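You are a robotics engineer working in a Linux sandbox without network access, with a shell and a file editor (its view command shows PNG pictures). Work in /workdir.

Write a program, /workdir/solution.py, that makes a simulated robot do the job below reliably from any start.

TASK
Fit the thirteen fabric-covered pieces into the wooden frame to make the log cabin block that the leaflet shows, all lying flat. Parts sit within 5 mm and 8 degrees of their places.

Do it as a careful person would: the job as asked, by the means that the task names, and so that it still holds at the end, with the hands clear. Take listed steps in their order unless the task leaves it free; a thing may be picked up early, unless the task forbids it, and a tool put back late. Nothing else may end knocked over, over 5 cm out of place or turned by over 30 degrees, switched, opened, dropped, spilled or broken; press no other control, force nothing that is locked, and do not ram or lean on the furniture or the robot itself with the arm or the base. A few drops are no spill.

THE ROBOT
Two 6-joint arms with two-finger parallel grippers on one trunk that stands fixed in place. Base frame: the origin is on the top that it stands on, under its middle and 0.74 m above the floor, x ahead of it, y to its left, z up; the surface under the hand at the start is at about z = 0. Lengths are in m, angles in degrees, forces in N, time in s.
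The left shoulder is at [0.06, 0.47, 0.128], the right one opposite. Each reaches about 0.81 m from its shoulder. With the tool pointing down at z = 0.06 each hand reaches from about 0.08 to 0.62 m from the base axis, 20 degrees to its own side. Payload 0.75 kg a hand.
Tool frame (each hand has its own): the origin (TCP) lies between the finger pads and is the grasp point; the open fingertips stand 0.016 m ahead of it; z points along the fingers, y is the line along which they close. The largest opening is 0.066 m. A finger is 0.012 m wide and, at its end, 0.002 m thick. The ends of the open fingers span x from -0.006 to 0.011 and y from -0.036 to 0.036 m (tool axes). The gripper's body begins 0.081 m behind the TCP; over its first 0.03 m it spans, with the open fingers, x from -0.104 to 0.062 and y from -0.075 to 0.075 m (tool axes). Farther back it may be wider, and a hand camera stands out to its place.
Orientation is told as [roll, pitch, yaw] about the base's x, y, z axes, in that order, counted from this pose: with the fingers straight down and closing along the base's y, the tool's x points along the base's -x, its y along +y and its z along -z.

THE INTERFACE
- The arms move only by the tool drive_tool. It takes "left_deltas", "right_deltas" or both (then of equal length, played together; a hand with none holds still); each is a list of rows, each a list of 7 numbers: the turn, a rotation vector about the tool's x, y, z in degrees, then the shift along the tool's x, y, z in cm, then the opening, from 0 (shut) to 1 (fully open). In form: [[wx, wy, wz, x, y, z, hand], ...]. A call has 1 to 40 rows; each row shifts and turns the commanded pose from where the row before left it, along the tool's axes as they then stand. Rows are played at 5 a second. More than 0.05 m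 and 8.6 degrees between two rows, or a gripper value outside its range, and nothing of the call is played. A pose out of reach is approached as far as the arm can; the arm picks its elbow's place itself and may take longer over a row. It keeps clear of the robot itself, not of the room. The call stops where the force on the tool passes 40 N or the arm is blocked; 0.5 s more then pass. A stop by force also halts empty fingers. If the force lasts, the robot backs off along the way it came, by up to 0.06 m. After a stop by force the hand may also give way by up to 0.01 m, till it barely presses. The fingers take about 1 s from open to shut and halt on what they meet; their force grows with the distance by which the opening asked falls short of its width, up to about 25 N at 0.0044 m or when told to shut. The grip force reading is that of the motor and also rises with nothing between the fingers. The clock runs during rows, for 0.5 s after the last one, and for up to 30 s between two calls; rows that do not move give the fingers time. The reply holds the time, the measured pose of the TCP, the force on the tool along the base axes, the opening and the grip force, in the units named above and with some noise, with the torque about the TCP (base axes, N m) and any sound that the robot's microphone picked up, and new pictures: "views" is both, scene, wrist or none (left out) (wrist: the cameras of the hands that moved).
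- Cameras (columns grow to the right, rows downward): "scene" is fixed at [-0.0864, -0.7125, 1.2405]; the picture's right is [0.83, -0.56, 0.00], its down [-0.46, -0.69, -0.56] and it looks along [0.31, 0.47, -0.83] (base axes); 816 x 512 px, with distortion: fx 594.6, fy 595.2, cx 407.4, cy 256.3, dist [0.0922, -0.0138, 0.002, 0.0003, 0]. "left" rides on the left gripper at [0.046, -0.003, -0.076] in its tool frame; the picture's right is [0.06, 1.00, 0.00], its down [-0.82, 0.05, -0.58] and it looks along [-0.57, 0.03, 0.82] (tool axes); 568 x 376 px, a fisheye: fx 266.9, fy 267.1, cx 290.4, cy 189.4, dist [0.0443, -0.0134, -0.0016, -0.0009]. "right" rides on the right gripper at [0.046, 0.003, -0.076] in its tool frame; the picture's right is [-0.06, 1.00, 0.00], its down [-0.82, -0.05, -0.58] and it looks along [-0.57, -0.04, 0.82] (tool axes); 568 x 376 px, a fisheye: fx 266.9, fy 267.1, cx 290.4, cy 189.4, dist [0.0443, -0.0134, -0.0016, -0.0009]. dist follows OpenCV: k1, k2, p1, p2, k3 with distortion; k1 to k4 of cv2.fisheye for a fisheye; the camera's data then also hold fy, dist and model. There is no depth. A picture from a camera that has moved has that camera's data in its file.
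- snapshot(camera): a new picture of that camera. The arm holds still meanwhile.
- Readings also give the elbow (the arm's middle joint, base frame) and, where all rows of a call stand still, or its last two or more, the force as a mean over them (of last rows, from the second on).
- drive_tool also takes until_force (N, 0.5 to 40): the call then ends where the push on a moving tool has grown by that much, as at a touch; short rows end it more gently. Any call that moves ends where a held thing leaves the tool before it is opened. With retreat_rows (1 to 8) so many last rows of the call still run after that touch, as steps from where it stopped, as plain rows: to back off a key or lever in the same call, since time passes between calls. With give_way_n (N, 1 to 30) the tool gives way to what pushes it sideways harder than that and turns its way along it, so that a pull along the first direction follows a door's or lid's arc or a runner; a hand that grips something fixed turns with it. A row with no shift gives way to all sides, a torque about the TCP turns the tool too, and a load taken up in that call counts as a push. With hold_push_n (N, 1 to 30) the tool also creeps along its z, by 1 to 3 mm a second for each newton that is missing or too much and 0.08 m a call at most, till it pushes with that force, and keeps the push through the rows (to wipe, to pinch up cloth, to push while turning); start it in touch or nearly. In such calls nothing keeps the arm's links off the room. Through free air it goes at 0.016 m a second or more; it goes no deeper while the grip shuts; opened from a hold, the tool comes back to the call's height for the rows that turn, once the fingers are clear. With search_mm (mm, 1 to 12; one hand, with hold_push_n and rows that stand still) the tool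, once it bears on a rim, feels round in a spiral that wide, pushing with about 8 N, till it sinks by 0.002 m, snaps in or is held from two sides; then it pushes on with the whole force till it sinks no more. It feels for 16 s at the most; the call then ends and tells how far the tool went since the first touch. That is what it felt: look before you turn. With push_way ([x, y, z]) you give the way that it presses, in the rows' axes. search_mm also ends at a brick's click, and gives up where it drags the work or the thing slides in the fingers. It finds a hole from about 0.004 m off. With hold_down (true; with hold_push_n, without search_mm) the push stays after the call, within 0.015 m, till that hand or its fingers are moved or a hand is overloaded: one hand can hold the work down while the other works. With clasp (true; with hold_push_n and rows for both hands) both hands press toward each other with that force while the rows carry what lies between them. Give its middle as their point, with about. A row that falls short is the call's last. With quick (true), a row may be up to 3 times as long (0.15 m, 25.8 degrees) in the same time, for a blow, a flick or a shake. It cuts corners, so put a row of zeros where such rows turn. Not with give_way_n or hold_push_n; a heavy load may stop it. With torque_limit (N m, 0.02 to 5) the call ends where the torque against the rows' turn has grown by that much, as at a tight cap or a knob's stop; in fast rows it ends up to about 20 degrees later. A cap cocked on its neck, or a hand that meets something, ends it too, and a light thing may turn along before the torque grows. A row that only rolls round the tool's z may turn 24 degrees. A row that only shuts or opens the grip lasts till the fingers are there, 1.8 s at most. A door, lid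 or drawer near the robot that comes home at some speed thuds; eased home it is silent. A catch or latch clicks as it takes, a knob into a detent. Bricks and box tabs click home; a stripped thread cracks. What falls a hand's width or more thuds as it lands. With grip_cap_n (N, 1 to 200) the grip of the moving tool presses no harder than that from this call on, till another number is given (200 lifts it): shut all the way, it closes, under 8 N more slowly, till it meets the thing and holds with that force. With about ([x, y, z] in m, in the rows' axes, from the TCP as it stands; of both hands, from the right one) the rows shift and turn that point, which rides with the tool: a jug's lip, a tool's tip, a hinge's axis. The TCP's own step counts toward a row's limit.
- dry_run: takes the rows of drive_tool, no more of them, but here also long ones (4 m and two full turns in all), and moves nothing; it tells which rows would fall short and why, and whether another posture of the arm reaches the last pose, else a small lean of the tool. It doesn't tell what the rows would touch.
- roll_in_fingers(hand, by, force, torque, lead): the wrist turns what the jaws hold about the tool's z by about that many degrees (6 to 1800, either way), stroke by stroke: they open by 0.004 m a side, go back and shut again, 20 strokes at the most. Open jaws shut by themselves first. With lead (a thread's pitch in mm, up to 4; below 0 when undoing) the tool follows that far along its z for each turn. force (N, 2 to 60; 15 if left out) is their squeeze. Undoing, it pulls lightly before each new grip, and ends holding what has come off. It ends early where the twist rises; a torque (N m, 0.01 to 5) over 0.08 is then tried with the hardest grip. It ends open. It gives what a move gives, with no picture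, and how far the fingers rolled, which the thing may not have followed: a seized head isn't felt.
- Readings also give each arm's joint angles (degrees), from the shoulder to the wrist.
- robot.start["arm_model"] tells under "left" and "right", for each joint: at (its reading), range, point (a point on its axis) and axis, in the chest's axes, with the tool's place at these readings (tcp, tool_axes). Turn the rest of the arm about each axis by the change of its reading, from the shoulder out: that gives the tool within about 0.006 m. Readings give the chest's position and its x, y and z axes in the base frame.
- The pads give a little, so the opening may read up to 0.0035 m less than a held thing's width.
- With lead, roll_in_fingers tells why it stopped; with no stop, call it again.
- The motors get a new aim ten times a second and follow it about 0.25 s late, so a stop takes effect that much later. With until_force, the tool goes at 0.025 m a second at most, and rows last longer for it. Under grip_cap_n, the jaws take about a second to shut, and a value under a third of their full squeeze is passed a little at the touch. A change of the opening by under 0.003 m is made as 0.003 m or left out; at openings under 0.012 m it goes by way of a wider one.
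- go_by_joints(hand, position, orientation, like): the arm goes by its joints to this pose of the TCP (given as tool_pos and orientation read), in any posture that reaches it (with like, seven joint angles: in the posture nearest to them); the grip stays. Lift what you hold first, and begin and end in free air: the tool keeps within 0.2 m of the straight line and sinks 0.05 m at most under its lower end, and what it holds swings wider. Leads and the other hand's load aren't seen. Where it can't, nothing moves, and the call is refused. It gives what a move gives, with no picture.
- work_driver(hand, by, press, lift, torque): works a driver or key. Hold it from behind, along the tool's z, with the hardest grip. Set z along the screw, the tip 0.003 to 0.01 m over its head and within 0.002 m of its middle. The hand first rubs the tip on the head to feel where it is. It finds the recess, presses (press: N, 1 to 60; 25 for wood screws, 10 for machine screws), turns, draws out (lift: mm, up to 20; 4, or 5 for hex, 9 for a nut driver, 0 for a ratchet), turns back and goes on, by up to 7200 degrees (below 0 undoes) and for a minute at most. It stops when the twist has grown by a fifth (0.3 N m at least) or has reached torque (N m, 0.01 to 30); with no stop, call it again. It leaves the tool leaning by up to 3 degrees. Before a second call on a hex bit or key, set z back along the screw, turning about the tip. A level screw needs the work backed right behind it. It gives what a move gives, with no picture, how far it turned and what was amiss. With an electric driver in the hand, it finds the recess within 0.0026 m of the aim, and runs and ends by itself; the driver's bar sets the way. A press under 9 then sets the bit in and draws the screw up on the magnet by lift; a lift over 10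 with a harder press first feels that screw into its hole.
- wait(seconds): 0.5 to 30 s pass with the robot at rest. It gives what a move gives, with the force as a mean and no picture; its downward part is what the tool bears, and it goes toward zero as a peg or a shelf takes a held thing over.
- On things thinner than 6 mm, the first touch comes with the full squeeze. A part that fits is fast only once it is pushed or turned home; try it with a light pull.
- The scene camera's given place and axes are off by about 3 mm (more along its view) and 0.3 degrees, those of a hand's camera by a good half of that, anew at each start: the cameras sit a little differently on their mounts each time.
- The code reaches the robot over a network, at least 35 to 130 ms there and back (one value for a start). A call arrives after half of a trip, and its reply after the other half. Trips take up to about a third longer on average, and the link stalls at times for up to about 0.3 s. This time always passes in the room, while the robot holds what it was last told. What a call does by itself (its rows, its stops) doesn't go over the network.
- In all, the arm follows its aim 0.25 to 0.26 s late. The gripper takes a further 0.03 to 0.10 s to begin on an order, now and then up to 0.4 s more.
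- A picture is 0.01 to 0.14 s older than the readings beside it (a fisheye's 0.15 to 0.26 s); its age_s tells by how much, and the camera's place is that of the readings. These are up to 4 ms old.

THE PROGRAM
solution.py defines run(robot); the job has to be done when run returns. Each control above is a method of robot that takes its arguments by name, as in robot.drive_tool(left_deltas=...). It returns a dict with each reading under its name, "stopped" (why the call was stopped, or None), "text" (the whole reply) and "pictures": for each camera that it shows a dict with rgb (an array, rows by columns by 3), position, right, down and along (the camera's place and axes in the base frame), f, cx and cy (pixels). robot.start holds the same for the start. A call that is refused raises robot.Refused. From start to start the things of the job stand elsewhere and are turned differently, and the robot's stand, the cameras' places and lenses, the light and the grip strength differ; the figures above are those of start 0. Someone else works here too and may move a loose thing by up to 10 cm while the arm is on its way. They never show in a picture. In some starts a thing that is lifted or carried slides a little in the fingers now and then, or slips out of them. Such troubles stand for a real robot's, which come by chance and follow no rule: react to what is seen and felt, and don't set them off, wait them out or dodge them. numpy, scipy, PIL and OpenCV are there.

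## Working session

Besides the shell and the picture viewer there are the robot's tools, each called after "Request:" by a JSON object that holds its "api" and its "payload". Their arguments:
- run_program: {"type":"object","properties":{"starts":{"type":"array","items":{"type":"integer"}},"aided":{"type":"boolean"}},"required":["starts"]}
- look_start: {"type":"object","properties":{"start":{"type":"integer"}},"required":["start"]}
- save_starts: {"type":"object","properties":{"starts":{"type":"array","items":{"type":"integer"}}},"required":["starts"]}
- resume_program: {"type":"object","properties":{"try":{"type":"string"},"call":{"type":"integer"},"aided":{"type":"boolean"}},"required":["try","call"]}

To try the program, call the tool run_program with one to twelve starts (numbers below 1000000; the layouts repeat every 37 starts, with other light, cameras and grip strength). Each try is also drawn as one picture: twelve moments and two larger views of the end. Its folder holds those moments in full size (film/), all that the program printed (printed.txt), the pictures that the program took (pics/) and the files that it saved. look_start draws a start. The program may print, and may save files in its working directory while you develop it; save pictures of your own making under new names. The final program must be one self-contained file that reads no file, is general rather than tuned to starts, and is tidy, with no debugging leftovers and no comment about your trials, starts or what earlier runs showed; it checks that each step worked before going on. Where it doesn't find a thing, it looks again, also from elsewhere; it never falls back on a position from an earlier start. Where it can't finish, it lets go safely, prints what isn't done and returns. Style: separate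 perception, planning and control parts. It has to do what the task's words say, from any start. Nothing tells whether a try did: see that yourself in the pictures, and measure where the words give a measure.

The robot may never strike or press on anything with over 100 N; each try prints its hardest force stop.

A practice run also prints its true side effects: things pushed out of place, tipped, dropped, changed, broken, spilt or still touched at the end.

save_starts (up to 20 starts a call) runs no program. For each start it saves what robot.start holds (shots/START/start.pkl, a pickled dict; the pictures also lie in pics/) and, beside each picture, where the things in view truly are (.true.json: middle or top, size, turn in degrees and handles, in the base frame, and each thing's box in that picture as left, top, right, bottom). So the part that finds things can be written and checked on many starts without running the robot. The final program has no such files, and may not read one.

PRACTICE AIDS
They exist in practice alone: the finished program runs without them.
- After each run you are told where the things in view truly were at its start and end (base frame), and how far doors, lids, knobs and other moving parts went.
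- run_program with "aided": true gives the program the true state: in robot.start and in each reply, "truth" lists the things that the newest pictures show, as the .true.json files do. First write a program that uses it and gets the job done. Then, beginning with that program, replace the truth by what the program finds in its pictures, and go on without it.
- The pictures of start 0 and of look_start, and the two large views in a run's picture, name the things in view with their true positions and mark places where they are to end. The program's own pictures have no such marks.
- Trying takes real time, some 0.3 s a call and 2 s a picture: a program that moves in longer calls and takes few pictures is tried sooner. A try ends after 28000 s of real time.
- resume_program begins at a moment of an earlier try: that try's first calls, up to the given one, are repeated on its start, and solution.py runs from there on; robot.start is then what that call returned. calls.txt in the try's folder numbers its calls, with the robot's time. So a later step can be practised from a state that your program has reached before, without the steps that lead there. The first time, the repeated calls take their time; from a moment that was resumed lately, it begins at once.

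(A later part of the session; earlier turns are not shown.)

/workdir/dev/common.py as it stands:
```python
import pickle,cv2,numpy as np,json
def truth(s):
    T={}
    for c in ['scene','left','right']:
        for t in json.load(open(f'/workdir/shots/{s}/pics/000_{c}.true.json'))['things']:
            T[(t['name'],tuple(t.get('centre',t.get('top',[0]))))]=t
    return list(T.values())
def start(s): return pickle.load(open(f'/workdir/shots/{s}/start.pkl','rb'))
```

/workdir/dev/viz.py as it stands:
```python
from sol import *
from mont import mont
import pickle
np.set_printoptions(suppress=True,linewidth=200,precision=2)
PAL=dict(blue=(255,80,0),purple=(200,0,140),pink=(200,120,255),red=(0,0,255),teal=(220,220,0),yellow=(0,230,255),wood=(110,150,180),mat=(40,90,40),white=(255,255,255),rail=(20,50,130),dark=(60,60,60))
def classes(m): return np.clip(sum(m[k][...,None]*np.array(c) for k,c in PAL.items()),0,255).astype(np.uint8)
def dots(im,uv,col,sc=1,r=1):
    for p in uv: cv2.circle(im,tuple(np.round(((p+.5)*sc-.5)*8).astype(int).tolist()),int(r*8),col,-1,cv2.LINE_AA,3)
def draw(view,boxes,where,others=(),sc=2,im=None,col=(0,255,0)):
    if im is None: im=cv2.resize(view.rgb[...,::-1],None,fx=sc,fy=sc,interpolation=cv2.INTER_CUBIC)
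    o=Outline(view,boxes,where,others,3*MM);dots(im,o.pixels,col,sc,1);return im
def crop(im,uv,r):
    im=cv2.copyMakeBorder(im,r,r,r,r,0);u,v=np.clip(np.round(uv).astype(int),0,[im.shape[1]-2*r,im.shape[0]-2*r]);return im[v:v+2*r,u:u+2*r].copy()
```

```bash
cd /workdir; cat src/c_colour.py src/d_block.py
```

```text
# ---------------------------------------------------------------------------
# Perception: materials and outlines
# ---------------------------------------------------------------------------

# Hue and its tolerance in degrees, and the least saturation, in log chroma about white.
HUES = {"blue": (127, 20, 0.14), "purple": (57, 16, 0.16), "pink": (25, 12, 0.14), "red": (2, 10, 0.25),
        "teal": (179, 14, 0.10), "yellow": (-84, 17, 0.32), "wood": (-44, 24, 0.08), "mat": (-140, 26, 0.14)}
FABRICS = ("blue", "pink", "purple", "yellow", "teal", "white", "red")
PATTERN_WHITE = {"pink": 0.6, "teal": 0.6, "red": 0.6}
WHITE_OVER_MAT = np.array([0.29, 0.0, 0.18])


def ramp(value, zero, one):
    return np.clip((value - zero) / (one - zero), 0, 1).astype(np.float32)


def mat_colour(rgb):
    """The mat's log colour, which serves as the camera's white balance; None if too little of it shows."""
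    mat = mat_mask(rgb)
    return np.median(np.log(rgb[mat] + 4.0), 0) if mat.sum() > 4000 else None


def material_maps(rgb, mat):
    """For each material, how much each pixel looks like it, from 0 to 1."""
    log = np.log(cv2.GaussianBlur(rgb.astype(np.float32), (0, 0), 0.7) + 4) - mat.astype(np.float32)
    light = log.mean(-1)
    red, green, blue = np.moveaxis(log - WHITE_OVER_MAT.astype(np.float32), -1, 0)
    saturation, hue = np.hypot(red - green, blue - green), np.arctan2(blue - green, red - green) / DEG
    lit = ramp(light, -1.1, -0.7)
    maps = {name: lit * ramp(saturation, least, least + 0.14) * ramp(np.abs(wrapped(hue - aim, 360)), width + 4, width - 4)
            for name, (aim, width, least) in HUES.items()}
    maps["white"] = ramp(saturation, 0.15, 0.07) * ramp(light, -0.35, 0.05)
    maps["rail"] = (ramp(saturation, 0.14, 0.24) * ramp(saturation, 0.7, 0.55) * ramp(np.abs(hue + 27), 20, 12)
                    * ramp(light, 0.2, 0.0) * ramp(light, -1.3, -1.0))
    maps["wood"] *= 1 - maps["rail"]
    return maps


@dataclass
class Box:
    pose: np.ndarray
    size: np.ndarray
    material: str
    marks: np.ndarray = None

    def edge_points(self, spacing):
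        """Points along the twelve edges, and the edges' directions."""
        points, ways = [], []
        for axis in range(3):
            length = self.size[axis] - 5 * MM
            steps = np.linspace(-length / 2, length / 2, max(2, round(length / spacing) + 1))
            for signs in itertools.product((-0.5, 0.5), repeat=2):
                middle = np.insert(signs, axis, 0) * self.size
                points.append(middle + np.outer(steps, np.eye(3)[axis]))
                ways.append(np.tile(np.eye(3)[axis], (len(steps), 1)))
        return transform(self.pose, np.vstack(points)), np.vstack(ways) @ self.pose[:3, :3].T

    def entry(self, origin, rays):
        """How far each ray goes before it enters the box (infinite if it misses), and the axis of that face."""
        origin, rays = transform(inverse(self.pose), origin), rays @ self.pose[:3, :3] + 1e-12
        first, second = (-self.size / 2 - origin) / rays, (self.size / 2 - origin) / rays
        near, leave = np.minimum(first, second), np.maximum(first, second).min(-1)
        enter = near.max(-1)
        return np.where((enter < leave) & (enter > 0), enter, np.inf), near.argmax(-1)

    def distance(self, points):
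        outside = np.abs(transform(inverse(self.pose), points)) - self.size / 2
        return np.linalg.norm(np.maximum(outside, 0), axis=-1) + np.minimum(outside.max(-1), 0)

    def placed(self, parent):
        return Box(parent @ self.pose, self.size, self.material, self.marks)


def pattern_marks(view, box):
    """Where the print on a box's top changes colour: points, and steps of 1 mm toward its main colour, in the box's axes."""
    pitch = 0.5 * MM
    x, y = (np.arange(-half + MM, half - MM, pitch) for half in box.size[:2] / 2)
    points = np.stack(np.broadcast_arrays(x[None], y[:, None], box.size[2] / 2), -1)
    pixels = view.project(transform(box.pose, points))
    colour, main = sample(view.smooth, pixels), cv2.GaussianBlur(sample(view.materials[box.material], pixels), (0, 0), 1.5)
    rise = np.dstack([cv2.Sobel(main, cv2.CV_32F, *order) for order in ((1, 0), (0, 1))] + [0 * main])
    edges = (cv2.Canny(colour.astype(np.uint8), 40, 80) > 0) & (np.linalg.norm(rise, axis=-1) > 0.7) & view.shows(pixels)
    edges[:3] = edges[-3:] = edges[:, :3] = edges[:, -3:] = False
    marks = np.stack([points[edges], unit(rise[edges]) * MM], 1)
    return marks[np.random.default_rng(0).permutation(len(marks))[:int(box.size[0] / MM)]]


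def cast(view, pixels, boxes):
    """The material first met behind each pixel, whether its face points up, and its distance."""
    rays = view.rays(pixels)
    material, upward, distance = np.full(len(rays), "mat", "U8"), np.zeros(len(rays)), np.full(len(rays), 9.0)
    for box in boxes:
        reach, face = box.entry(view.pose[:3, 3], rays)
        nearer = reach < distance
        material[nearer], upward[nearer], distance[nearer] = box.material, np.abs(box.pose[2, face[nearer]]), reach[nearer]
    return material, upward > 0.7, distance


class Outline:
    """The borders between materials, and the creases, that a group of boxes would show in a view."""

    def __init__(self, view, boxes, where, others, spacing):
        self.view = view
        boxes = [box.placed(where) for box in boxes]
        points, ways = (np.vstack(part) for part in zip(*(box.edge_points(spacing) for box in boxes)))
        pixels = view.project(points)
        normals = unit(view.project(points + ways * MM) - pixels)[:, ::-1] * (1, -1)
        probes = pixels + np.array([0, -0.5, 0.5, -3.5, 3.5])[:, None, None] * normals
        material, top, distance = (part.reshape(5, -1) for part in cast(view, probes.reshape(-1, 2), [*boxes, *others]))
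        seen = view.shows(pixels) & (distance[0] > np.linalg.norm(points - view.pose[:3, 3], axis=1) - MM)
        border = material[1] != material[2]
        keep = seen & (border | (top[1] != top[2])) & (material[1:3] == material[3:]).all(0)
        trust = np.where((top[1:3] != top[3:]).any(0), 0.1, np.where(border & (top[1] | top[2]), 1, 0.3))
        parts = [(points[keep], normals[keep], material[1:3, keep].T, trust[keep], np.zeros(keep.sum(), bool))]
        parts += [self.printed(box) for box in boxes if box.marks is not None]
        points, self.normals, self.sides, self.trust, self.is_mark = (np.concatenate(part) for part in zip(*parts))
        self.pixels, self.border = view.project(points), self.sides[:, 0] != self.sides[:, 1]
        moves = [transform(nudged(where, step) @ inverse(where), points) for step in np.eye(6) * 1e-5]
        self.slope = np.array([((view.project(move) - self.pixels) * self.normals).sum(1) for move in moves]).T / 1e-5

    def printed(self, box):
        points, steps = box.marks[:, 0], box.marks[:, 1]
        pixels, inward, beside = (self.view.project(transform(box.pose, points + step)) for step in (0, steps, np.cross(Z, steps)))
        normals = unit(beside - pixels)[:, ::-1] * (1, -1)
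        scale = ((pixels - inward) * normals).sum(1)
        keep = self.view.shows(pixels) & (np.abs(scale) > 0.9)
        count = keep.sum()
        return (transform(box.pose, points[keep]), (normals * np.sign(scale)[:, None])[keep],
                np.tile([box.material, ""], (count, 1)), np.ones(count), np.ones(count, bool))

    def across(self, offsets):
        return self.pixels[:, None] + self.normals[:, None] * offsets[:, None]

    def step_profile(self, reach, width):
        """For each point and whole-pixel offset, how well the materials change there as they should."""
        pixels = self.across(np.arange(-reach - width + 0.5, reach + width))
        maps, before = self.view.materials, np.zeros(pixels.shape[:2], np.float32)
        white = sample(maps["white"], pixels) * ~self.is_mark[:, None]
        for names, sign in zip(self.sides.T, (1, -1)):
            for name in set(names) - {""}:
                rows = names == name
                before[rows] += sign * np.maximum(sample(maps[name], pixels[rows]), PATTERN_WHITE.get(name, 0) * white[rows])
        total = np.pad(np.cumsum(before, 1), ((0, 0), (1, 0)))
        return np.clip((2 * total[:, width:-width] - total[:, :-2 * width] - total[:, 2 * width:]) / width, -0.5, 1)

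    def measure(self):
        """For each point: the offset of the sharpest change of colour, its weight, and whether it is seen as foretold."""
        steps = np.arange(-3, 3.1, 0.5)
        colours = sample(self.view.smooth, self.across(steps))
        change = colours[:, -3:].mean(1) - colours[:, :3].mean(1)
        rate = np.einsum("nkc,nc->nk", colours[:, 2:] - colours[:, :-2], unit(change))
        rate = np.maximum(rate - 0.5 * rate.max(1, keepdims=True), 0) + 1e-6
        offsets = rate @ steps[1:-1] / rate.sum(1)
        match = np.where(self.border, ramp(self.step_profile(1, 3).max(1), 0.05, 0.4), 1)
        weight = self.trust * match * ramp(np.linalg.norm(change, axis=1), 10, 40)
        counted = self.border & (self.trust == 1)
        return offsets, weight, np.where(counted, (match > 0.5) & (np.abs(offsets) < 1.2), np.nan)


@dataclass
class Fit:
    pose: np.ndarray
    covariance: np.ndarray
    quality: float
    points: int


def search_outlines(outlines, spread, offset, rng):
    """The step that best lays the outlines on the pictures' borders, by the cross-entropy method."""
    reach, prior = 24, np.linalg.inv(spread)
    profile = np.vstack([outline.step_profile(reach, 4)[outline.border] for outline in outlines])
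    slope = np.vstack([outline.slope[outline.border] for outline in outlines])
    mean, scatter, index = offset, spread * 1.5, np.arange(len(slope))
    for _ in range(7):
        steps = mean + rng.standard_normal((1200, 6)) @ np.linalg.cholesky(scatter).T
        column = np.clip(np.rint(steps @ slope.T) + reach, 0, 2 * reach).astype(int)
        score = 80 * profile[index, column].mean(1) - 0.5 * (((steps - offset) @ prior) * (steps - offset)).sum(1)
        best = steps[np.argsort(-score)[:40]]
        mean, scatter = best.mean(0), 1.3 * np.cov(best.T) + 1e-3 * spread
    return mean


def fit_boxes(views, boxes, guess, spread, others=(), spacing=2.5 * MM):
    """Fits the pose of a rigid group of boxes. spread: the guess's deviations along its own axes."""
    own_axes = np.kron(np.eye(2), guess[:3, :3])
    spread = own_axes @ np.diag(np.square(spread)) @ own_axes.T
    prior, rng, where = np.linalg.inv(spread), np.random.default_rng(0), guess
    for scale in (None, None, 2.0, 1.0, 0.7, 0.7):
        around = [box.placed(where @ inverse(guess)) for box in others]
        outlines = [Outline(view, boxes, where, around, spacing) for view in views]
        outlines = [outline for outline in outlines if outline.border.sum() >= 8]
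        if not outlines:
            return Fit(guess, spread, 0.0, 0)
        if scale is None:
            where = nudged(where, search_outlines(outlines, spread, difference(guess, where), rng))
            continue
        offsets, weight, agrees = (np.concatenate(part) for part in zip(*(outline.measure() for outline in outlines)))
        slope = np.vstack([outline.slope for outline in outlines])
        weighted = slope.T * 2 * weight / (1 + (offsets / scale) ** 2)
        covariance = np.linalg.inv(weighted @ slope + prior)
        where = nudged(where, covariance @ (weighted @ offsets + prior @ difference(guess, where)))
    return Fit(where, covariance, np.nansum(agrees) / max(np.isfinite(agrees).sum(), 10), int(np.nansum(agrees)))


# ---------------------------------------------------------------------------
# Perception: the frame, the leaflet and the pieces
# ---------------------------------------------------------------------------

@dataclass(eq=False)
class Piece:
    """A piece of the block. Its slot's x runs along it toward the piece before it; its y points outward."""

    fabric: str
    cells: int
    slot: np.ndarray
    rims: tuple
    outer_rim: float
    enclosed: bool = False
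    pose: np.ndarray = None
    fitted: bool = False

    def __str__(self):
        return f"{self.fabric} {self.cells}-cell piece"

    @property
    def box(self):
        """Its visible shape, without the rounding of its edges."""
        return Box(np.eye(4), np.array([self.cells * CELL - MM, CELL - MM, PIECE_HEIGHT]), self.fabric)

    @property
    def slot_box(self):
        return Box(self.slot, np.array([self.cells * CELL, CELL, PIECE_HEIGHT]), self.fabric)


def log_cabin():
    """The leaflet's block in its order: three rings from the outside in (far, left, near, right), then the centre."""
    top, middle = FRAME_FLOOR + PIECE_HEIGHT, FRAME_FLOOR + PIECE_HEIGHT / 2
    pieces = []
    for ring, fabrics in zip((3, 2, 1), (("blue", "pink"), ("purple", "yellow"), ("teal", "white"))):
        wall = FRAME_HEIGHT if ring == 3 else top
        for side, (shorter, along, rims) in enumerate(((0, 0, (wall, wall)), (1, -0.5, (top, wall)),
                                                       (1, -0.5, (top, wall)), (2, 0, (top, top)))):
            slot = flat_pose(0, 0, middle, (side - 1) * np.pi / 2) @ pose((along * CELL, ring * CELL, 0))
            pieces.append(Piece(fabrics[side // 2], 2 * ring + 1 - shorter, slot, rims, wall))
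    return pieces + [Piece("red", 1, flat_pose(0, 0, middle, -np.pi / 2), (top, top), top, enclosed=True)]


def frame_boxes():
    rail = np.array([(FRAME_OUTER - FRAME_INNER) / 2, FRAME_OUTER, FRAME_HEIGHT])
    middle = pose(((FRAME_OUTER + FRAME_INNER) / 4, 0, FRAME_HEIGHT / 2))
    floor = Box(pose(Z * FRAME_FLOOR / 2), np.array([FRAME_INNER, FRAME_INNER, FRAME_FLOOR]), "wood")
    return [floor] + [Box(flat_pose(0, 0, 0, side * np.pi / 2) @ middle, rail, "rail") for side in range(4)]


LEAFLET_SIZE = np.array([0.004, 0.42, 0.297])
LEAFLET_PANEL = Box(pose(axes=turn(Y * 28 * DEG)) @ pose(Z * LEAFLET_SIZE[2] / 2), LEAFLET_SIZE, "white")
LEAFLET_STAND = Box(pose((0.135, 0, 0.06)), np.array([0.12, 0.42, 0.12]), "white")
```

```bash
cd /workdir; cat src/e_model.py src/f_plan.py
```

```text
# ---------------------------------------------------------------------------
# Arm model: kinematics, and the difference between readings and truth
# ---------------------------------------------------------------------------

DOWN = np.diag([-1.0, 1.0, -1.0])


def tool_reading(reply, side):
    axes = Rotation.from_euler("xyz", reply[side + "_orientation"], degrees=True).as_matrix()
    return pose(reply[side + "_tool_pos"], axes @ DOWN)


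class Kinematics:
    JOINTS = [0, 1, 3, 4, 5, 6]

    def __init__(self, start, side):
        model = start["arm_model"][side]
        chest = pose(start["chest position"], np.array(start["chest axes"]).T)
        self.sign = 1 if side == "left" else -1
        self.rest = np.array(model["at"])[self.JOINTS] * DEG
        self.limits = np.array(model["range"])[self.JOINTS] * DEG
        self.points = transform(chest, model["point"])[self.JOINTS]
        self.axes = unit(np.array(model["axis"])[self.JOINTS] @ chest[:3, :3].T)
        tool = chest @ pose(model["tcp"], np.array(model["tool_axes"]).T)
        self.tool = pose(tool[:3, 3], Rotation.from_matrix(tool[:3, :3]).as_matrix())

    def chain(self, joints):
        """The tool's pose, and a point on and the direction of each joint's axis."""
        total, points, axes = np.eye(4), [], []
        for point, axis, angle in zip(self.points, self.axes, joints - self.rest):
            points.append(transform(total, point))
            axes.append(total[:3, :3] @ axis)
            turned = turn(axis * angle)
            total = total @ pose(point - turned @ point, turned)
        return total @ self.tool, np.array(points), np.array(axes)

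    def forward(self, joints):
        return self.chain(joints)[0]

    def guess(self, tool):
        heading = np.arctan2(self.sign * (self.points[0, 1] - tool[1, 3]), tool[0, 3] - self.points[0, 0])
        roll = wrapped(heading + self.sign * (yaw_of(tool) - np.pi))
        return np.array([heading, 0.3, 1.3, 0, 1.4, roll])

    def solve(self, tool, near=None):
        """Joint angles that put the tool there, or None."""
        joints = self.guess(tool) if near is None else np.array(near)
        for _ in range(25):
            reached, points, axes = self.chain(joints)
            miss = difference(tool, reached)
            if np.abs(miss).max() < 1e-6:
                return joints
            slope = np.c_[np.cross(axes, reached[:3, 3] - points), axes]
            joints += np.clip(np.linalg.solve(slope @ slope.T + 1e-7 * np.eye(6), slope @ miss), -0.4, 0.4)
        return None


class Calibration:
    """Kalman filter over joint offsets, the arm's place on the mat and the camera's seat on the hand."""

    PRIOR = np.r_[np.array([0.5, 0.25, 0.3, 2, 2, 2]) * DEG,
                  np.array([12, 12, 0.3]) * MM, np.full(3, 0.2 * DEG),
                  np.full(3, 1.5 * MM), np.full(3, 0.2 * DEG)]
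    DRIFT = np.array([0.04, 0.04, 0.04, 0.12, 0.12, 0.06]) * DEG
    NOISE = np.r_[np.full(3, 0.15 * MM), np.full(3, 0.04 * DEG)]

    def __init__(self, kinematics, mount):
        self.kinematics, self.given_mount = kinematics, mount
        self.state = np.zeros(len(self.PRIOR))
        self.covariance = np.diag(self.PRIOR ** 2)
        self.last_joints = None

    @property
    def base(self):
        foot = self.kinematics.points[0]
        return nudged(pose(foot), self.state[6:12]) @ pose(-foot)

    @property
    def mount(self):
        return nudged(self.given_mount, self.state[12:])

    def tool(self, joints):
        """Where the tool truly is at these joint readings."""
        return self.base @ self.kinematics.forward(joints + self.state[:6])

    def joints(self, tool, near=None):
        """The joint readings at which the tool is truly there, or None."""
        offsets = self.state[:6]
        joints = self.kinematics.solve(inverse(self.base) @ tool, None if near is None else near + offsets)
        return None if joints is None else joints - offsets

    def slope(self, joints):
        tool, points, axes = self.kinematics.chain(joints + self.state[:6])
        camera = (tool @ self.mount)[:3, 3]
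        zero, eye = np.zeros((3, 3)), np.eye(3)
        lever = np.cross(eye, camera - points[0]).T
        return np.block([[np.cross(axes, camera - points).T, eye, lever, tool[:3, :3], zero],
                         [axes.T, zero, eye, zero, tool[:3, :3]]])

    def update(self, joints, camera, covariance):
        """Takes in a measured camera pose; False if it contradicts what is known."""
        if self.last_joints is not None:
            travel = np.abs(joints - self.last_joints).max()
            self.covariance[:6, :6] += np.diag(self.DRIFT ** 2) * np.clip(travel / (20 * DEG), 0.3, 1)
        self.last_joints, before = joints, self.state
        for _ in range(3):
            slope = self.slope(joints)
            miss = difference(camera, self.tool(joints) @ self.mount) + slope @ (self.state - before)
            weight = np.linalg.inv(slope @ self.covariance @ slope.T + covariance + np.diag(self.NOISE ** 2))
            gain = self.covariance @ slope.T @ weight
            self.state = before + gain @ miss
        if miss @ weight @ miss > 150:
            self.state = before
            return False
        self.covariance = self.covariance - gain @ slope @ self.covariance
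        return True


# ---------------------------------------------------------------------------
# Planning
# ---------------------------------------------------------------------------

GRIP_DEPTH = 7.5 * MM
TRAVEL_HEIGHT = 82 * MM
STRAIGHT_ELBOW = 11 * DEG


def surface_points(low, high, spacing=18 * MM):
    ticks = [np.linspace(a, b, int((b - a) / spacing) + 2) for a, b in zip(low, high)]
    points = np.array(list(itertools.product(*ticks)))
    return points[(np.isclose(points, low) | np.isclose(points, high)).any(1)]


HAND_POINTS = np.vstack([
    surface_points((-0.006, -0.03, -0.02), (0.011, 0.03, 0.016)),
    surface_points((-0.015, -0.06, -0.08), (0.03, 0.06, -0.04)),
    surface_points((-0.04, -0.075, -0.13), (0.065, 0.075, -0.08)),
    surface_points((-0.115, -0.035, -0.17), (-0.04, 0.035, -0.08)),
    surface_points((-0.045, -0.045, -0.24), (0.045, 0.045, -0.13))])


def grip_pose(piece_pose, lean, depth=GRIP_DEPTH):
    """The tool's pose for gripping a piece across its width, leaning along its length."""
    tips = pose(Z * (PIECE_HEIGHT / 2 - depth), turn(Y * lean) @ DOWN)
    return piece_pose @ tips @ pose(-Z * FINGERTIP)


def turned_about(piece_pose, quarters):
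    return piece_pose @ pose(axes=turn(Z * quarters * np.pi / 2))


def without_roll(piece_pose):
    """The pose to which shutting fingers turn a piece that leans on its long edge."""
    along = piece_pose[:3, 0]
    across = unit(np.cross(Z, along))
    return pose(piece_pose[:3, 3], np.column_stack([along, across, np.cross(along, across)]))


def eased(count):
    return (1 - np.cos(np.linspace(0, np.pi, count + 1)[1:])) / 2


def line(start, end, fractions):
    step = difference(end, start)
    return [nudged(start, step * fraction) for fraction in fractions]


def slow_line(start, end, shift=1.5 * MM, angle=2 * DEG):
    step = difference(end, start)
    count = int(max(np.linalg.norm(step[:3]) / shift, np.linalg.norm(step[3:]) / angle)) + 1
    return line(start, end, np.arange(1, count + 1) / count)


def eased_line(start, end, shift=12 * MM):
    step = difference(end, start)
    return line(start, end, eased(int(max(np.linalg.norm(step[:3]) / shift, np.linalg.norm(step[3:]) / (3.5 * DEG))) + 2))


class Reach:
    """Judges poses and lays out routes for one arm among the known obstacles."""

    def __init__(self, calibration, obstacles):
        self.calibration, self.kinematics, self.obstacles = calibration, calibration.kinematics, obstacles

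    def clearance(self, tool, load=None):
        points = transform(tool, HAND_POINTS if load is None else np.vstack([HAND_POINTS, load]))
        return min((box.distance(points).min() for box in self.obstacles), default=1.0)

    def cost(self, tool, load=None, near=None, margin=12 * MM):
        """How awkward a pose is; infinite where it is out of reach or too near an obstacle."""
        clearance = self.clearance(tool, load)
        joints = self.calibration.joints(tool, near) if clearance >= margin else None
        if joints is None:
            return np.inf
        limits, bend = self.kinematics.limits, joints[2] - STRAIGHT_ELBOW
        if bend < 15 * DEG or (joints < limits[:, 0] + 4 * DEG).any() or (joints > limits[:, 1] - 4 * DEG).any():
            return np.inf
        return float(ramp(bend, 40 * DEG, 15 * DEG) + ramp(clearance, 35 * MM, 12 * MM)
                     + 0.5 * ramp(abs(joints[5]), 130 * DEG, 175 * DEG))

    def arc(self, start, end, inward, upward):
        """Poses along a swing about the shoulder that bulges inward and upward by so much."""
        shoulder, sign = self.kinematics.points[0], self.kinematics.sign
        places = np.array([start[:3, 3], end[:3, 3]]) - shoulder
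        radius, heading = np.hypot(places[:, 0], places[:, 1]), np.arctan2(places[:, 1], places[:, 0])
        roll = [self.kinematics.guess(tool)[5] for tool in (start, end)]
        yaw = yaw_of(start) + np.array([0, sign * (roll[1] - roll[0]) + heading[1] - heading[0]])
        leans = [turn_vector(turn(-Z * angle) @ tool[:3, :3] @ DOWN @ turn(Z * np.pi)) for angle, tool in zip(yaw, (start, end))]
        length = np.linalg.norm([np.ptp(radius), np.ptp(heading) * radius.max(), np.ptp(places[:, 2])]) + abs(inward) + upward
        count = int(max(length / (22 * MM), (np.ptp(yaw) + np.linalg.norm(leans[1] - leans[0])) / (4.5 * DEG))) + 3
        poses = []
        for fraction in eased(count):
            mix, bulge = np.array([1 - fraction, fraction]), np.sin(np.pi * fraction)
            place = turn(Z * (mix @ heading)) @ X * (mix @ radius - inward * bulge) + Z * (mix @ places[:, 2] + upward * bulge)
            poses.append(pose(shoulder + place, turn(Z * (mix @ yaw)) @ turn(mix @ leans) @ turn(Z * np.pi) @ DOWN))
        return poses

    def routes(self, start, end, load=None):
        """Clear routes between two poses, the most direct first."""
        margin = min(12 * MM, self.clearance(start, load) - MM, self.clearance(end, load) - MM)
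        for upward, inward in itertools.product((0, 0.08), (0, 0.03, 0.06, -0.05, 0.1, 0.15, -0.1, 0.2)):
            poses = self.arc(start, end, inward, upward)
            if all(self.cost(tool, load, margin=margin) < np.inf for tool in poses[2:-1:2]):
                yield poses


def insertion_poses(piece, slot):
    """The held piece's poses from above its place until it is level inside it.

    One end dips in, short of its wall, is pushed against that wall, and keeps
    pushing while the other end comes down. The centre square dips a corner.
    """
    length, low_rim, high_rim = piece.cells * CELL, piece.rims[0], piece.rims[1]
    rise = max(0.0, high_rim - low_rim + 7 * MM)
    pitch = np.arcsin(rise / length)
    roll = pitch if piece.enclosed else 0.0
    corner = np.array([length, CELL, -PIECE_HEIGHT]) / 2

    def posed(along, outward, height, tilt):
        place = transform(slot, corner + (along, outward, 0))
        axes = slot[:3, :3] @ turn(np.array([-roll, pitch, 0]) * tilt)
        return pose(np.r_[place[:2], height], axes) @ pose(-corner)

    back, dip = -3.5 * MM, 3.5 * MM
    outward = (1.5 * MM, 2.5 * MM) if piece.enclosed else (-2 * MM, -0.5 * MM)
    return [posed(back, back, FRAME_FLOOR + PIECE_HEIGHT + 7 * MM, 1),
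            posed(back, back, low_rim - dip, 1),
            posed(1.2 * MM, outward[0], low_rim - dip, 1),
            posed(2.2 * MM, outward[1], min(low_rim, high_rim) - dip - MM, 0)]
```

```bash
cd /workdir; cat src/g_arm.py src/h_job.py; cat dev/exp1.py dev/rec.py
```

```text
# ---------------------------------------------------------------------------
# Control: one arm
# ---------------------------------------------------------------------------

class Blocked(Exception):
    """A move could not be made or was stopped."""


class Friction:
    """Learns how far each joint trails its command: a sag, plus friction against the way it last moved."""

    def __init__(self):
        self.state = np.array([[0, 0.2], [0.4, 0.6], [0, 0.6], [0, 0.2], [0, 0.25], [0, 0.25]]) * DEG
        self.covariance = np.tile(np.diag([0.4 * DEG, 0.12 * DEG]) ** 2, (6, 1, 1))

    def lag(self, way):
        return self.state[:, 0] + self.state[:, 1] * way

    def learn(self, way, lag, travel):
        self.covariance += np.diag([0.02 * DEG + min(0.01 * travel, 0.2 * DEG), 0.01 * DEG]) ** 2
        slope = np.c_[np.ones(6), way]
        spread = np.einsum("jab,jb->ja", self.covariance, slope)
        noise = 0.05 * DEG + min(0.01 * travel, 0.15 * DEG)
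        gain = spread / ((spread * slope).sum(1, keepdims=True) + noise ** 2)
        self.state += gain * (lag - self.lag(way))[:, None]
        self.covariance -= gain[:, :, None] * spread[:, None, :]


class Arm:
    def __init__(self, robot, side, obstacles):
        self.robot, self.side = robot, side
        self.kinematics = Kinematics(robot.start, side)
        self.aim = tool_reading(robot.start, side)
        self.calibration = Calibration(self.kinematics, inverse(self.aim) @ View(robot.start["pictures"][side]).pose)
        self.reach = Reach(self.calibration, obstacles)
        self.friction = Friction()
        self.way = np.zeros(6)
        self.opening = FULL_OPENING
        self.mat = None
        self.read(robot.start)

    def read(self, reply):
        self.reading = tool_reading(reply, self.side)
        joints = np.array(reply[self.side + "_joint angles"])[Kinematics.JOINTS] * DEG
        solved = self.kinematics.solve(self.reading, joints)
        self.joints = joints if solved is None else solved
        self.gap = reply[self.side + "_finger_gap"]

    @property
    def tool(self):
        return self.calibration.tool(self.joints)

    def develop(self, picture):
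        """The view of a picture just taken; it also refines the calibration."""
        view = View(picture)
        view.pose = self.tool @ self.calibration.mount
        located = locate_on_grid(view)
        view.on_grid = located is not None and self.calibration.update(self.joints, *located)
        view.pose = self.tool @ self.calibration.mount
        view.mask_fingers(self.calibration.mount, self.gap)
        mat = mat_colour(view.rgb) if view.on_grid or self.mat is None else None
        self.mat = self.mat if mat is None else mat
        view.materials = material_maps(view.rgb, self.mat)
        return view

    def look(self):
        return self.develop(self.robot.snapshot(camera=self.side)["pictures"][self.side])

    def rows(self, path):
        """Rows that lead the joints through these true poses in spite of their lag, the last aim, and the joints' ways."""
        rows, aim, way, joints, anchor = [], self.aim, self.way, self.joints, self.joints
        for tool in path:
            joints = self.calibration.joints(tool, joints)
            if joints is None:
                raise Blocked("out of reach")
            moves = np.abs(joints - anchor) > 0.04 * DEG
            way, anchor = np.where(moves, np.sign(joints - anchor), way), np.where(moves, joints, anchor)
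            target = self.kinematics.forward(joints + self.friction.lag(way))
            step = difference(target, aim)
            parts = int(max(np.linalg.norm(step[:3]) / (48 * MM), np.linalg.norm(step[3:]) / (8.3 * DEG))) + 1
            for target in line(aim, target, np.arange(1, parts + 1) / parts):
                local = inverse(aim) @ target
                rows.append([*(turn_vector(local[:3, :3]) / DEG).tolist(), *(local[:3, 3] * 100).tolist(),
                             float(self.opening / FULL_OPENING)])
                aim = target
        return rows, aim, way

    def can_follow(self, path):
        """Asks the robot whether it would meet itself or fall short on this path."""
        thinned = path[::-1][::len(path) // 12 + 1][::-1]
        try:
            rows = self.rows(thinned)[0]
            return len(rows) > 40 or "short" not in self.robot.dry_run(**{self.side + "_deltas": rows})["text"]
        except (Blocked, self.robot.Refused):
            return False

    def play(self, rows):
        for first in range(0, len(rows), 40):
            reply = self.robot.drive_tool(**{self.side + "_deltas": rows[first:first + 40]})
            self.read(reply)
            if reply["stopped"] or "short" in reply["text"] or "out of reach" in reply["text"]:
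                self.aim, self.way = self.reading, np.zeros(6)
                raise Blocked(reply["stopped"] or "fell short")

    def still_rows(self, count):
        return [[0.0] * 6 + [float(self.opening / FULL_OPENING)]] * count

    def follow(self, path, rest=1, touching=False):
        before = self.joints
        rows, self.aim, self.way = self.rows(path)
        self.play(rows + self.still_rows(rest))
        aimed = self.kinematics.solve(self.aim, self.joints)
        if aimed is not None and not touching:
            self.friction.learn(self.way, aimed - self.joints, np.abs(self.joints - before).max())

    def move(self, tool, rest=1, touching=False):
        self.follow(eased_line(self.tool, tool), rest, touching)

    def travel(self, tool, load=None):
        for path in itertools.islice(self.reach.routes(self.tool, tool, load), 6):
            if self.can_follow(path):
                return self.follow(path)
        raise Blocked("no clear route")

    def settle(self, tool, shift=0.6 * MM, angle=0.3 * DEG, tries=5):
        """Corrects the pose in free air until it is that near; returns whether it is."""
        for attempt in range(tries + 1):
            miss = difference(tool, self.tool)
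            if np.linalg.norm(miss[:3] * (1, 1, 0.7)) < shift and np.linalg.norm(miss[3:] * (0.7, 0.7, 1)) < angle:
                return True
            if attempt < tries:
                self.follow(line(self.tool, tool, (0.5, 0.85, 1)), rest=0)
        return False

    def set_opening(self, opening):
        self.opening = opening
        self.play(self.still_rows(1))


# ---------------------------------------------------------------------------
# Control: the job
# ---------------------------------------------------------------------------

def note(*args, **kw):
    pass


class Job:
    def __init__(self, robot):
        self.robot = robot
        self.obstacles = [Box(pose(Z * 0.1), np.array([0.08, 0.08, 0.2]), "")]
        self.arms = [Arm(robot, side, self.obstacles) for side in ("left", "right")]
        self.pieces = log_cabin()
        self.frame = None

    def block_boxes(self):
        return frame_boxes() + [piece.slot_box for piece in self.pieces if piece.fitted]

    def track_frame(self, view, others=(), spread=5 * MM):
        fit = fit_boxes([view], self.block_boxes(), self.frame, [spread, spread, 0.2 * MM, 0.1 * DEG, 0.1 * DEG, spread * 6], others, 5 * MM)
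        note("frame", view=view, fit=fit, boxes=self.block_boxes(), others=others, guess=self.frame)
        if fit.quality > 0.4:
            self.frame = flat_pose(*fit.pose[:2, 3], 0, yaw_of(fit.pose))
        return fit

    def park(self, arm):
        goal = pose((0.3, 0.45 * arm.kinematics.sign, 0.16), DOWN)
        if np.linalg.norm(goal[:3, 3] - arm.tool[:3, 3]) > 0.05:
            arm.travel(goal)

    def plans(self, piece):
        plans = []
        slot = self.frame @ piece.slot
        for arm, lean in itertools.product(self.arms, np.array([0, 8, -8, 16, -16, 24, -24]) * DEG):
            picks = []
            for quarters in range(0, 4, 1 if piece.cells == 1 else 2):
                tool = grip_pose(turned_about(without_roll(piece.pose), quarters), lean)
                picks.append((max(arm.reach.cost(tool), arm.reach.cost(at_height(tool, TRAVEL_HEIGHT))), quarters))
            places = []
            for quarters in (0, 2):
                tools = [grip_pose(turned_about(p, quarters), lean) for p in insertion_poses(piece, slot)]
                places.append((max(arm.reach.cost(t) for t in (at_height(tools[-1], TRAVEL_HEIGHT), tools[0], tools[-1])), quarters))
            for (a, pick), (b, place) in itertools.product(picks, places):
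                if a < np.inf:
                    plans.append((a + min(b, 10) + abs(lean) / (12 * DEG), arm, lean, pick, place if b < np.inf else None))
        return sorted(plans, key=lambda plan: plan[0])

    def hold(self, arm, piece, view, guess):
        fit = fit_boxes([view], [piece.box], guess, [3 * MM, 1.5 * MM, 2 * MM, 0.4 * DEG, 4 * DEG, 1 * DEG])
        note("held", view=view, fit=fit, boxes=[piece.box], guess=guess, tool=arm.tool)
        return fit

    def pick(self, arm, piece, lean, quarters):
        piece.pose = turned_about(piece.pose, quarters)
        above = at_height(grip_pose(without_roll(piece.pose), lean), TRAVEL_HEIGHT)
        aside = min((shifted(above, above[:3, 1] * way * 0.04) for way in (1, -1)), key=arm.reach.cost)
        arm.opening = FULL_OPENING
        arm.travel(aside)
        views = [arm.look()]
        arm.move(above)
        views.append(arm.look())
        fit = fit_boxes(views, [piece.box], piece.pose, np.r_[5 * MM, 5 * MM, 3 * MM, np.array([7, min(8, 16 / piece.cells), 5]) * DEG])
        note("piece", view=views[1], views=views, fit=fit, boxes=[piece.box], guess=piece.pose)
        piece.pose = without_roll(fit.pose)
        tool = grip_pose(piece.pose, lean)
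        arm.opening = CELL + 10 * MM
        arm.move(shifted(tool, Z * 16 * MM))
        arm.settle(shifted(tool, Z * 16 * MM), 1.5 * MM, 1 * DEG)
        arm.move(tool, rest=0)
        arm.settle(tool, 1.2 * MM, 1 * DEG, 2)
        note("at grip", miss=difference(arm.tool, tool))
        arm.set_opening(0)
        note("shut", gap=arm.gap, miss=difference(arm.tool, tool))
        held = inverse(arm.tool) @ piece.pose
        along = unit(held[:3, 0] * (1, 0, 1))
        held = pose(held[:3, 3] * (1, 0, 1), np.column_stack([along, Y, np.cross(along, Y)]))
        arm.move(at_height(tool, TRAVEL_HEIGHT))
        fit = self.hold(arm, piece, arm.look(), arm.tool @ held)
        return inverse(arm.tool) @ fit.pose

    def insert(self, arm, piece, held, quarters):
        def tools():
            return [turned_about(p, quarters) @ inverse(held) for p in insertion_poses(piece, self.frame @ piece.slot)]

        load = transform(held, surface_points(-piece.box.size / 2, piece.box.size / 2))
        arm.travel(at_height(tools()[0], TRAVEL_HEIGHT), load)
        for _ in range(2):
            view = arm.look()
            fit = self.hold(arm, piece, view, arm.tool @ held)
            held = inverse(arm.tool) @ fit.pose
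            self.track_frame(view, [piece.box.placed(fit.pose)])
            arm.move(tools()[0])
            ok = arm.settle(tools()[0])
            note("settled", ok=ok, miss=difference(arm.tool, tools()[0]))
        steps = tools()
        tips = transform(steps[-1], [[-6 * MM, 0, FINGERTIP], [6 * MM, 0, FINGERTIP]])[:, 2].min()
        bottom = (steps[-1] @ held)[2, 3] - PIECE_HEIGHT / 2
        sink = min(tips - piece.outer_rim - 1.5 * MM, bottom - FRAME_FLOOR - MM)
        outward = (self.frame @ piece.slot)[:3, 1] * (0 if piece.enclosed else 2 * MM)
        steps.append(shifted(steps[-1], outward - Z * sink))
        for k, (start, end) in enumerate(zip(steps, steps[1:])):
            arm.follow(slow_line(start, end), rest=1, touching=k > 0)
            note("step", k=k, miss=difference(arm.tool, end), axes=(self.frame @ piece.slot)[:3, :3], arm=arm)
        arm.set_opening(CELL + 5 * MM)
        arm.opening = FULL_OPENING * 0.6
        arm.move(at_height(arm.tool, TRAVEL_HEIGHT))
        arm.set_opening(FULL_OPENING)
        piece.fitted = True
        view = arm.look()
        self.track_frame(view)
        others = [box.placed(self.frame) for box in frame_boxes() + [p.slot_box for p in self.pieces if p.fitted and p is not piece]]
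        fit = fit_boxes([view], [piece.box], self.frame @ piece.slot, [1.5 * MM, 2 * MM, 2 * MM, 3 * DEG, 3 * DEG, 2 * DEG], others)
        note("placed", view=view, fit=fit, boxes=[piece.box], guess=self.frame @ piece.slot, others=others)

    def stage(self, arm, piece, held):
        goal = flat_pose(0.125, 0.1 * arm.kinematics.sign * 0, PIECE_HEIGHT / 2 + MM, np.pi / 2)
        tool = min((turned_about(goal, q) @ inverse(held) for q in (0, 2)), key=arm.reach.cost)
        arm.travel(at_height(tool, TRAVEL_HEIGHT))
        arm.move(tool)
        arm.set_opening(CELL + 10 * MM)
        arm.move(at_height(tool, TRAVEL_HEIGHT))
        piece.pose = goal

    def fit_piece(self, piece):
        for _ in range(2):
            cost, arm, lean, pick, place = self.plans(piece)[0]
            note("plan", piece=str(piece), cost=cost, side=arm.side, lean=lean / DEG, place=place)
            for other in self.arms:
                if other is not arm:
                    self.park(other)
            held = self.pick(arm, piece, lean, pick)
            if place is not None:
                return self.insert(arm, piece, held, place)
            self.stage(arm, piece, held)
import sol,traceback
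from viz import *
from common import truth
def fmt(d): return '[%5.1f %5.1f %5.1f | %5.2f %5.2f %5.2f]'%(*d[:3]/MM,*d[3:]/DEG)
def run(robot,count=13,shots=True):
    log=open('notes.txt','w');job=Job(robot)
    def note(tag,**k):
        s='%d t%.0f %s'%(robot.n,robot.last['clock'],tag)
        if 'fit' in k:
            f=k['fit'];A=np.kron(np.eye(2),k['guess'][:3,:3]);s+=' q%.2f n%d g%d '%(f.quality,f.points,k['view'].on_grid)+fmt(A.T@difference(f.pose,k['guess']))
            if 'tool' in k: h=inverse(k['tool'])@f.pose;s+=' in hand '+fmt(np.r_[h[:3,3],turn_vector(h[:3,:3]@DOWN)])
            cv2.imwrite('n%03d_%s.jpg'%(robot.n,tag),draw(k['view'],k['boxes'],f.pose,k.get('others',())))
        else:
            if 'axes' in k: A=np.kron(np.eye(2),k.pop('axes'));k['miss']=A.T@k['miss'];arm=k.pop('arm');k['F']=np.round(A[:3,:3].T@robot.last[arm.side+'_force'])
            s+=' '+' '.join(fmt(v) if n=='miss' else '%s=%s'%(n,v) for n,v in k.items())
            if tag=='step' and shots and k['k']>0:
                v=View(robot.snapshot(camera=arm.side)['pictures'][arm.side]);cv2.imwrite('n%03d_step%d.jpg'%(robot.n,k['k']),v.rgb[...,::-1])
        print(s,file=log,flush=True)
    sol.note=note
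    T={}
    def see(t):
        for x in t:
            if 'centre' in x and not any(x['name']==y['name'] and np.linalg.norm(np.subtract(x['centre'],y['centre']))<.01 for y in T.values()): T[len(T)]=x
    see(robot.start['truth']);views=[]
    for arm in job.arms:
        views.append(arm.develop(robot.start['pictures'][arm.side]))
        for x,y in [(.3,.16),(.17,.2),(.3,.45)]:
            arm.travel(pose((x,y*arm.kinematics.sign,.24),DOWN));views.append(arm.look());see(robot.truth)
    a,b=job.arms;off=[(x.tool-x.reading)[:3,3]*[1,1,0] for x in job.arms];k=np.round((off[0]-off[1])/GRID_PITCH)*GRID_PITCH
    b.calibration.state[6:9]+=k;off=(off[0]+off[1]+k)/2
    for v in views[4:]: v.pose=shifted(v.pose,k)
    t=[t for t in T.values() if 'frame' in t['name']][0];job.frame=flat_pose(*(t['centre']+off)[:2],0,(t['yaw']+90)*DEG)
    job.track_frame(views[1]);job.track_frame(views[5]);off=(job.frame[:3,3]-t['centre'])*[1,1,0]
    t=[t for t in T.values() if 'leaflet' in t['name']][0];L=flat_pose(*(t['centre']+off)[:2],0,(t['yaw']+90)*DEG)@pose((-.0965,0,0))
    job.obstacles+=[LEAFLET_PANEL.placed(L),LEAFLET_STAND.placed(L)]
    for p in job.pieces:
        best=0
        for t in T.values():
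            if 'fabric' in t['name'] and round(t['size'][0]/CELL)==p.cells:
                g=flat_pose(*(t['centre']+off),t['yaw']*DEG);P=transform(g,[[x*p.cells*.008,y*.006,.01] for x in np.linspace(-1,1,9) for y in(-1,0,1)])
                s=max(sample(v.materials[p.fabric],v.project(P)[None]).mean()*v.shows(v.project(P)).all() for v in views)
                if p.fabric=='white': s-=2*max(sample(v.materials[m],v.project(P)[None]).mean()*v.shows(v.project(P)).all() for v in views for m in('red','teal'))
                if s>best: best=s;p.pose=g
    for p in job.pieces[:count]:
        try:
            if p.pose is None: print('unseen',p);continue
            job.fit_piece(p)
        except Blocked as e:
            print(p,'blocked',e,robot.last['text'][:300]);break
    for arm in job.arms: job.park(arm)
"""Recording proxy and offline replay."""
import pickle,numpy as np,cv2,zlib
def pack(r):
    r=dict(r)
    if r.get('pictures'):
        r['pictures']={k:{**p,'rgb':cv2.imencode('.png',np.ascontiguousarray(p['rgb']))[1]} for k,p in r['pictures'].items()}
    return r
def unpack(r):
    r=dict(r)
    if r.get('pictures'):
        r['pictures']={k:{**p,'rgb':cv2.imdecode(p['rgb'],1)} for k,p in r['pictures'].items()}
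    return r
class Rec:
    def __init__(s,robot):
        s.robot=robot;s.start=robot.start;s.Refused=robot.Refused;s.f=open('log.pkl','wb');pickle.dump(('start',{},pack(s.start)),s.f);s.n=0;s.last=s.start
    def __getattr__(s,name):
        def call(**kw):
            s.n+=1
            try: r=getattr(s.robot,name)(**kw)
            except s.Refused as e:
                pickle.dump((name,kw,str(e)),s.f);s.f.flush();raise
            pickle.dump((name,kw,pack(r)),s.f);s.f.flush()
            if 'clock' in r: s.last=r
            if r.get('truth'): s.truth=r['truth']
            return r
        return call
def calls(run):
    with open(f'/workdir/runs/{run}/log.pkl','rb') as f:
        while True:
            try: yield pickle.load(f)
            except EOFError: return
class End(BaseException): pass
class Replay:
    class Refused(Exception): pass
    def __init__(s,run):
        s.it=calls(run);s.start=unpack(next(s.it)[2]);s.n=0;s.last=s.start
    def __getattr__(s,name):
        def call(**kw):
            s.n+=1
            try: n,k,r=next(s.it)
            except StopIteration: raise End('log ends')
            if n!=name: raise End(f'diverged at {s.n}: {name} vs {n}')
            if isinstance(r,str): raise s.Refused(r)
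            if 'clock' in r: s.last=r
            if r.get('truth'): s.truth=r['truth']
            return unpack(r)
        return call
```

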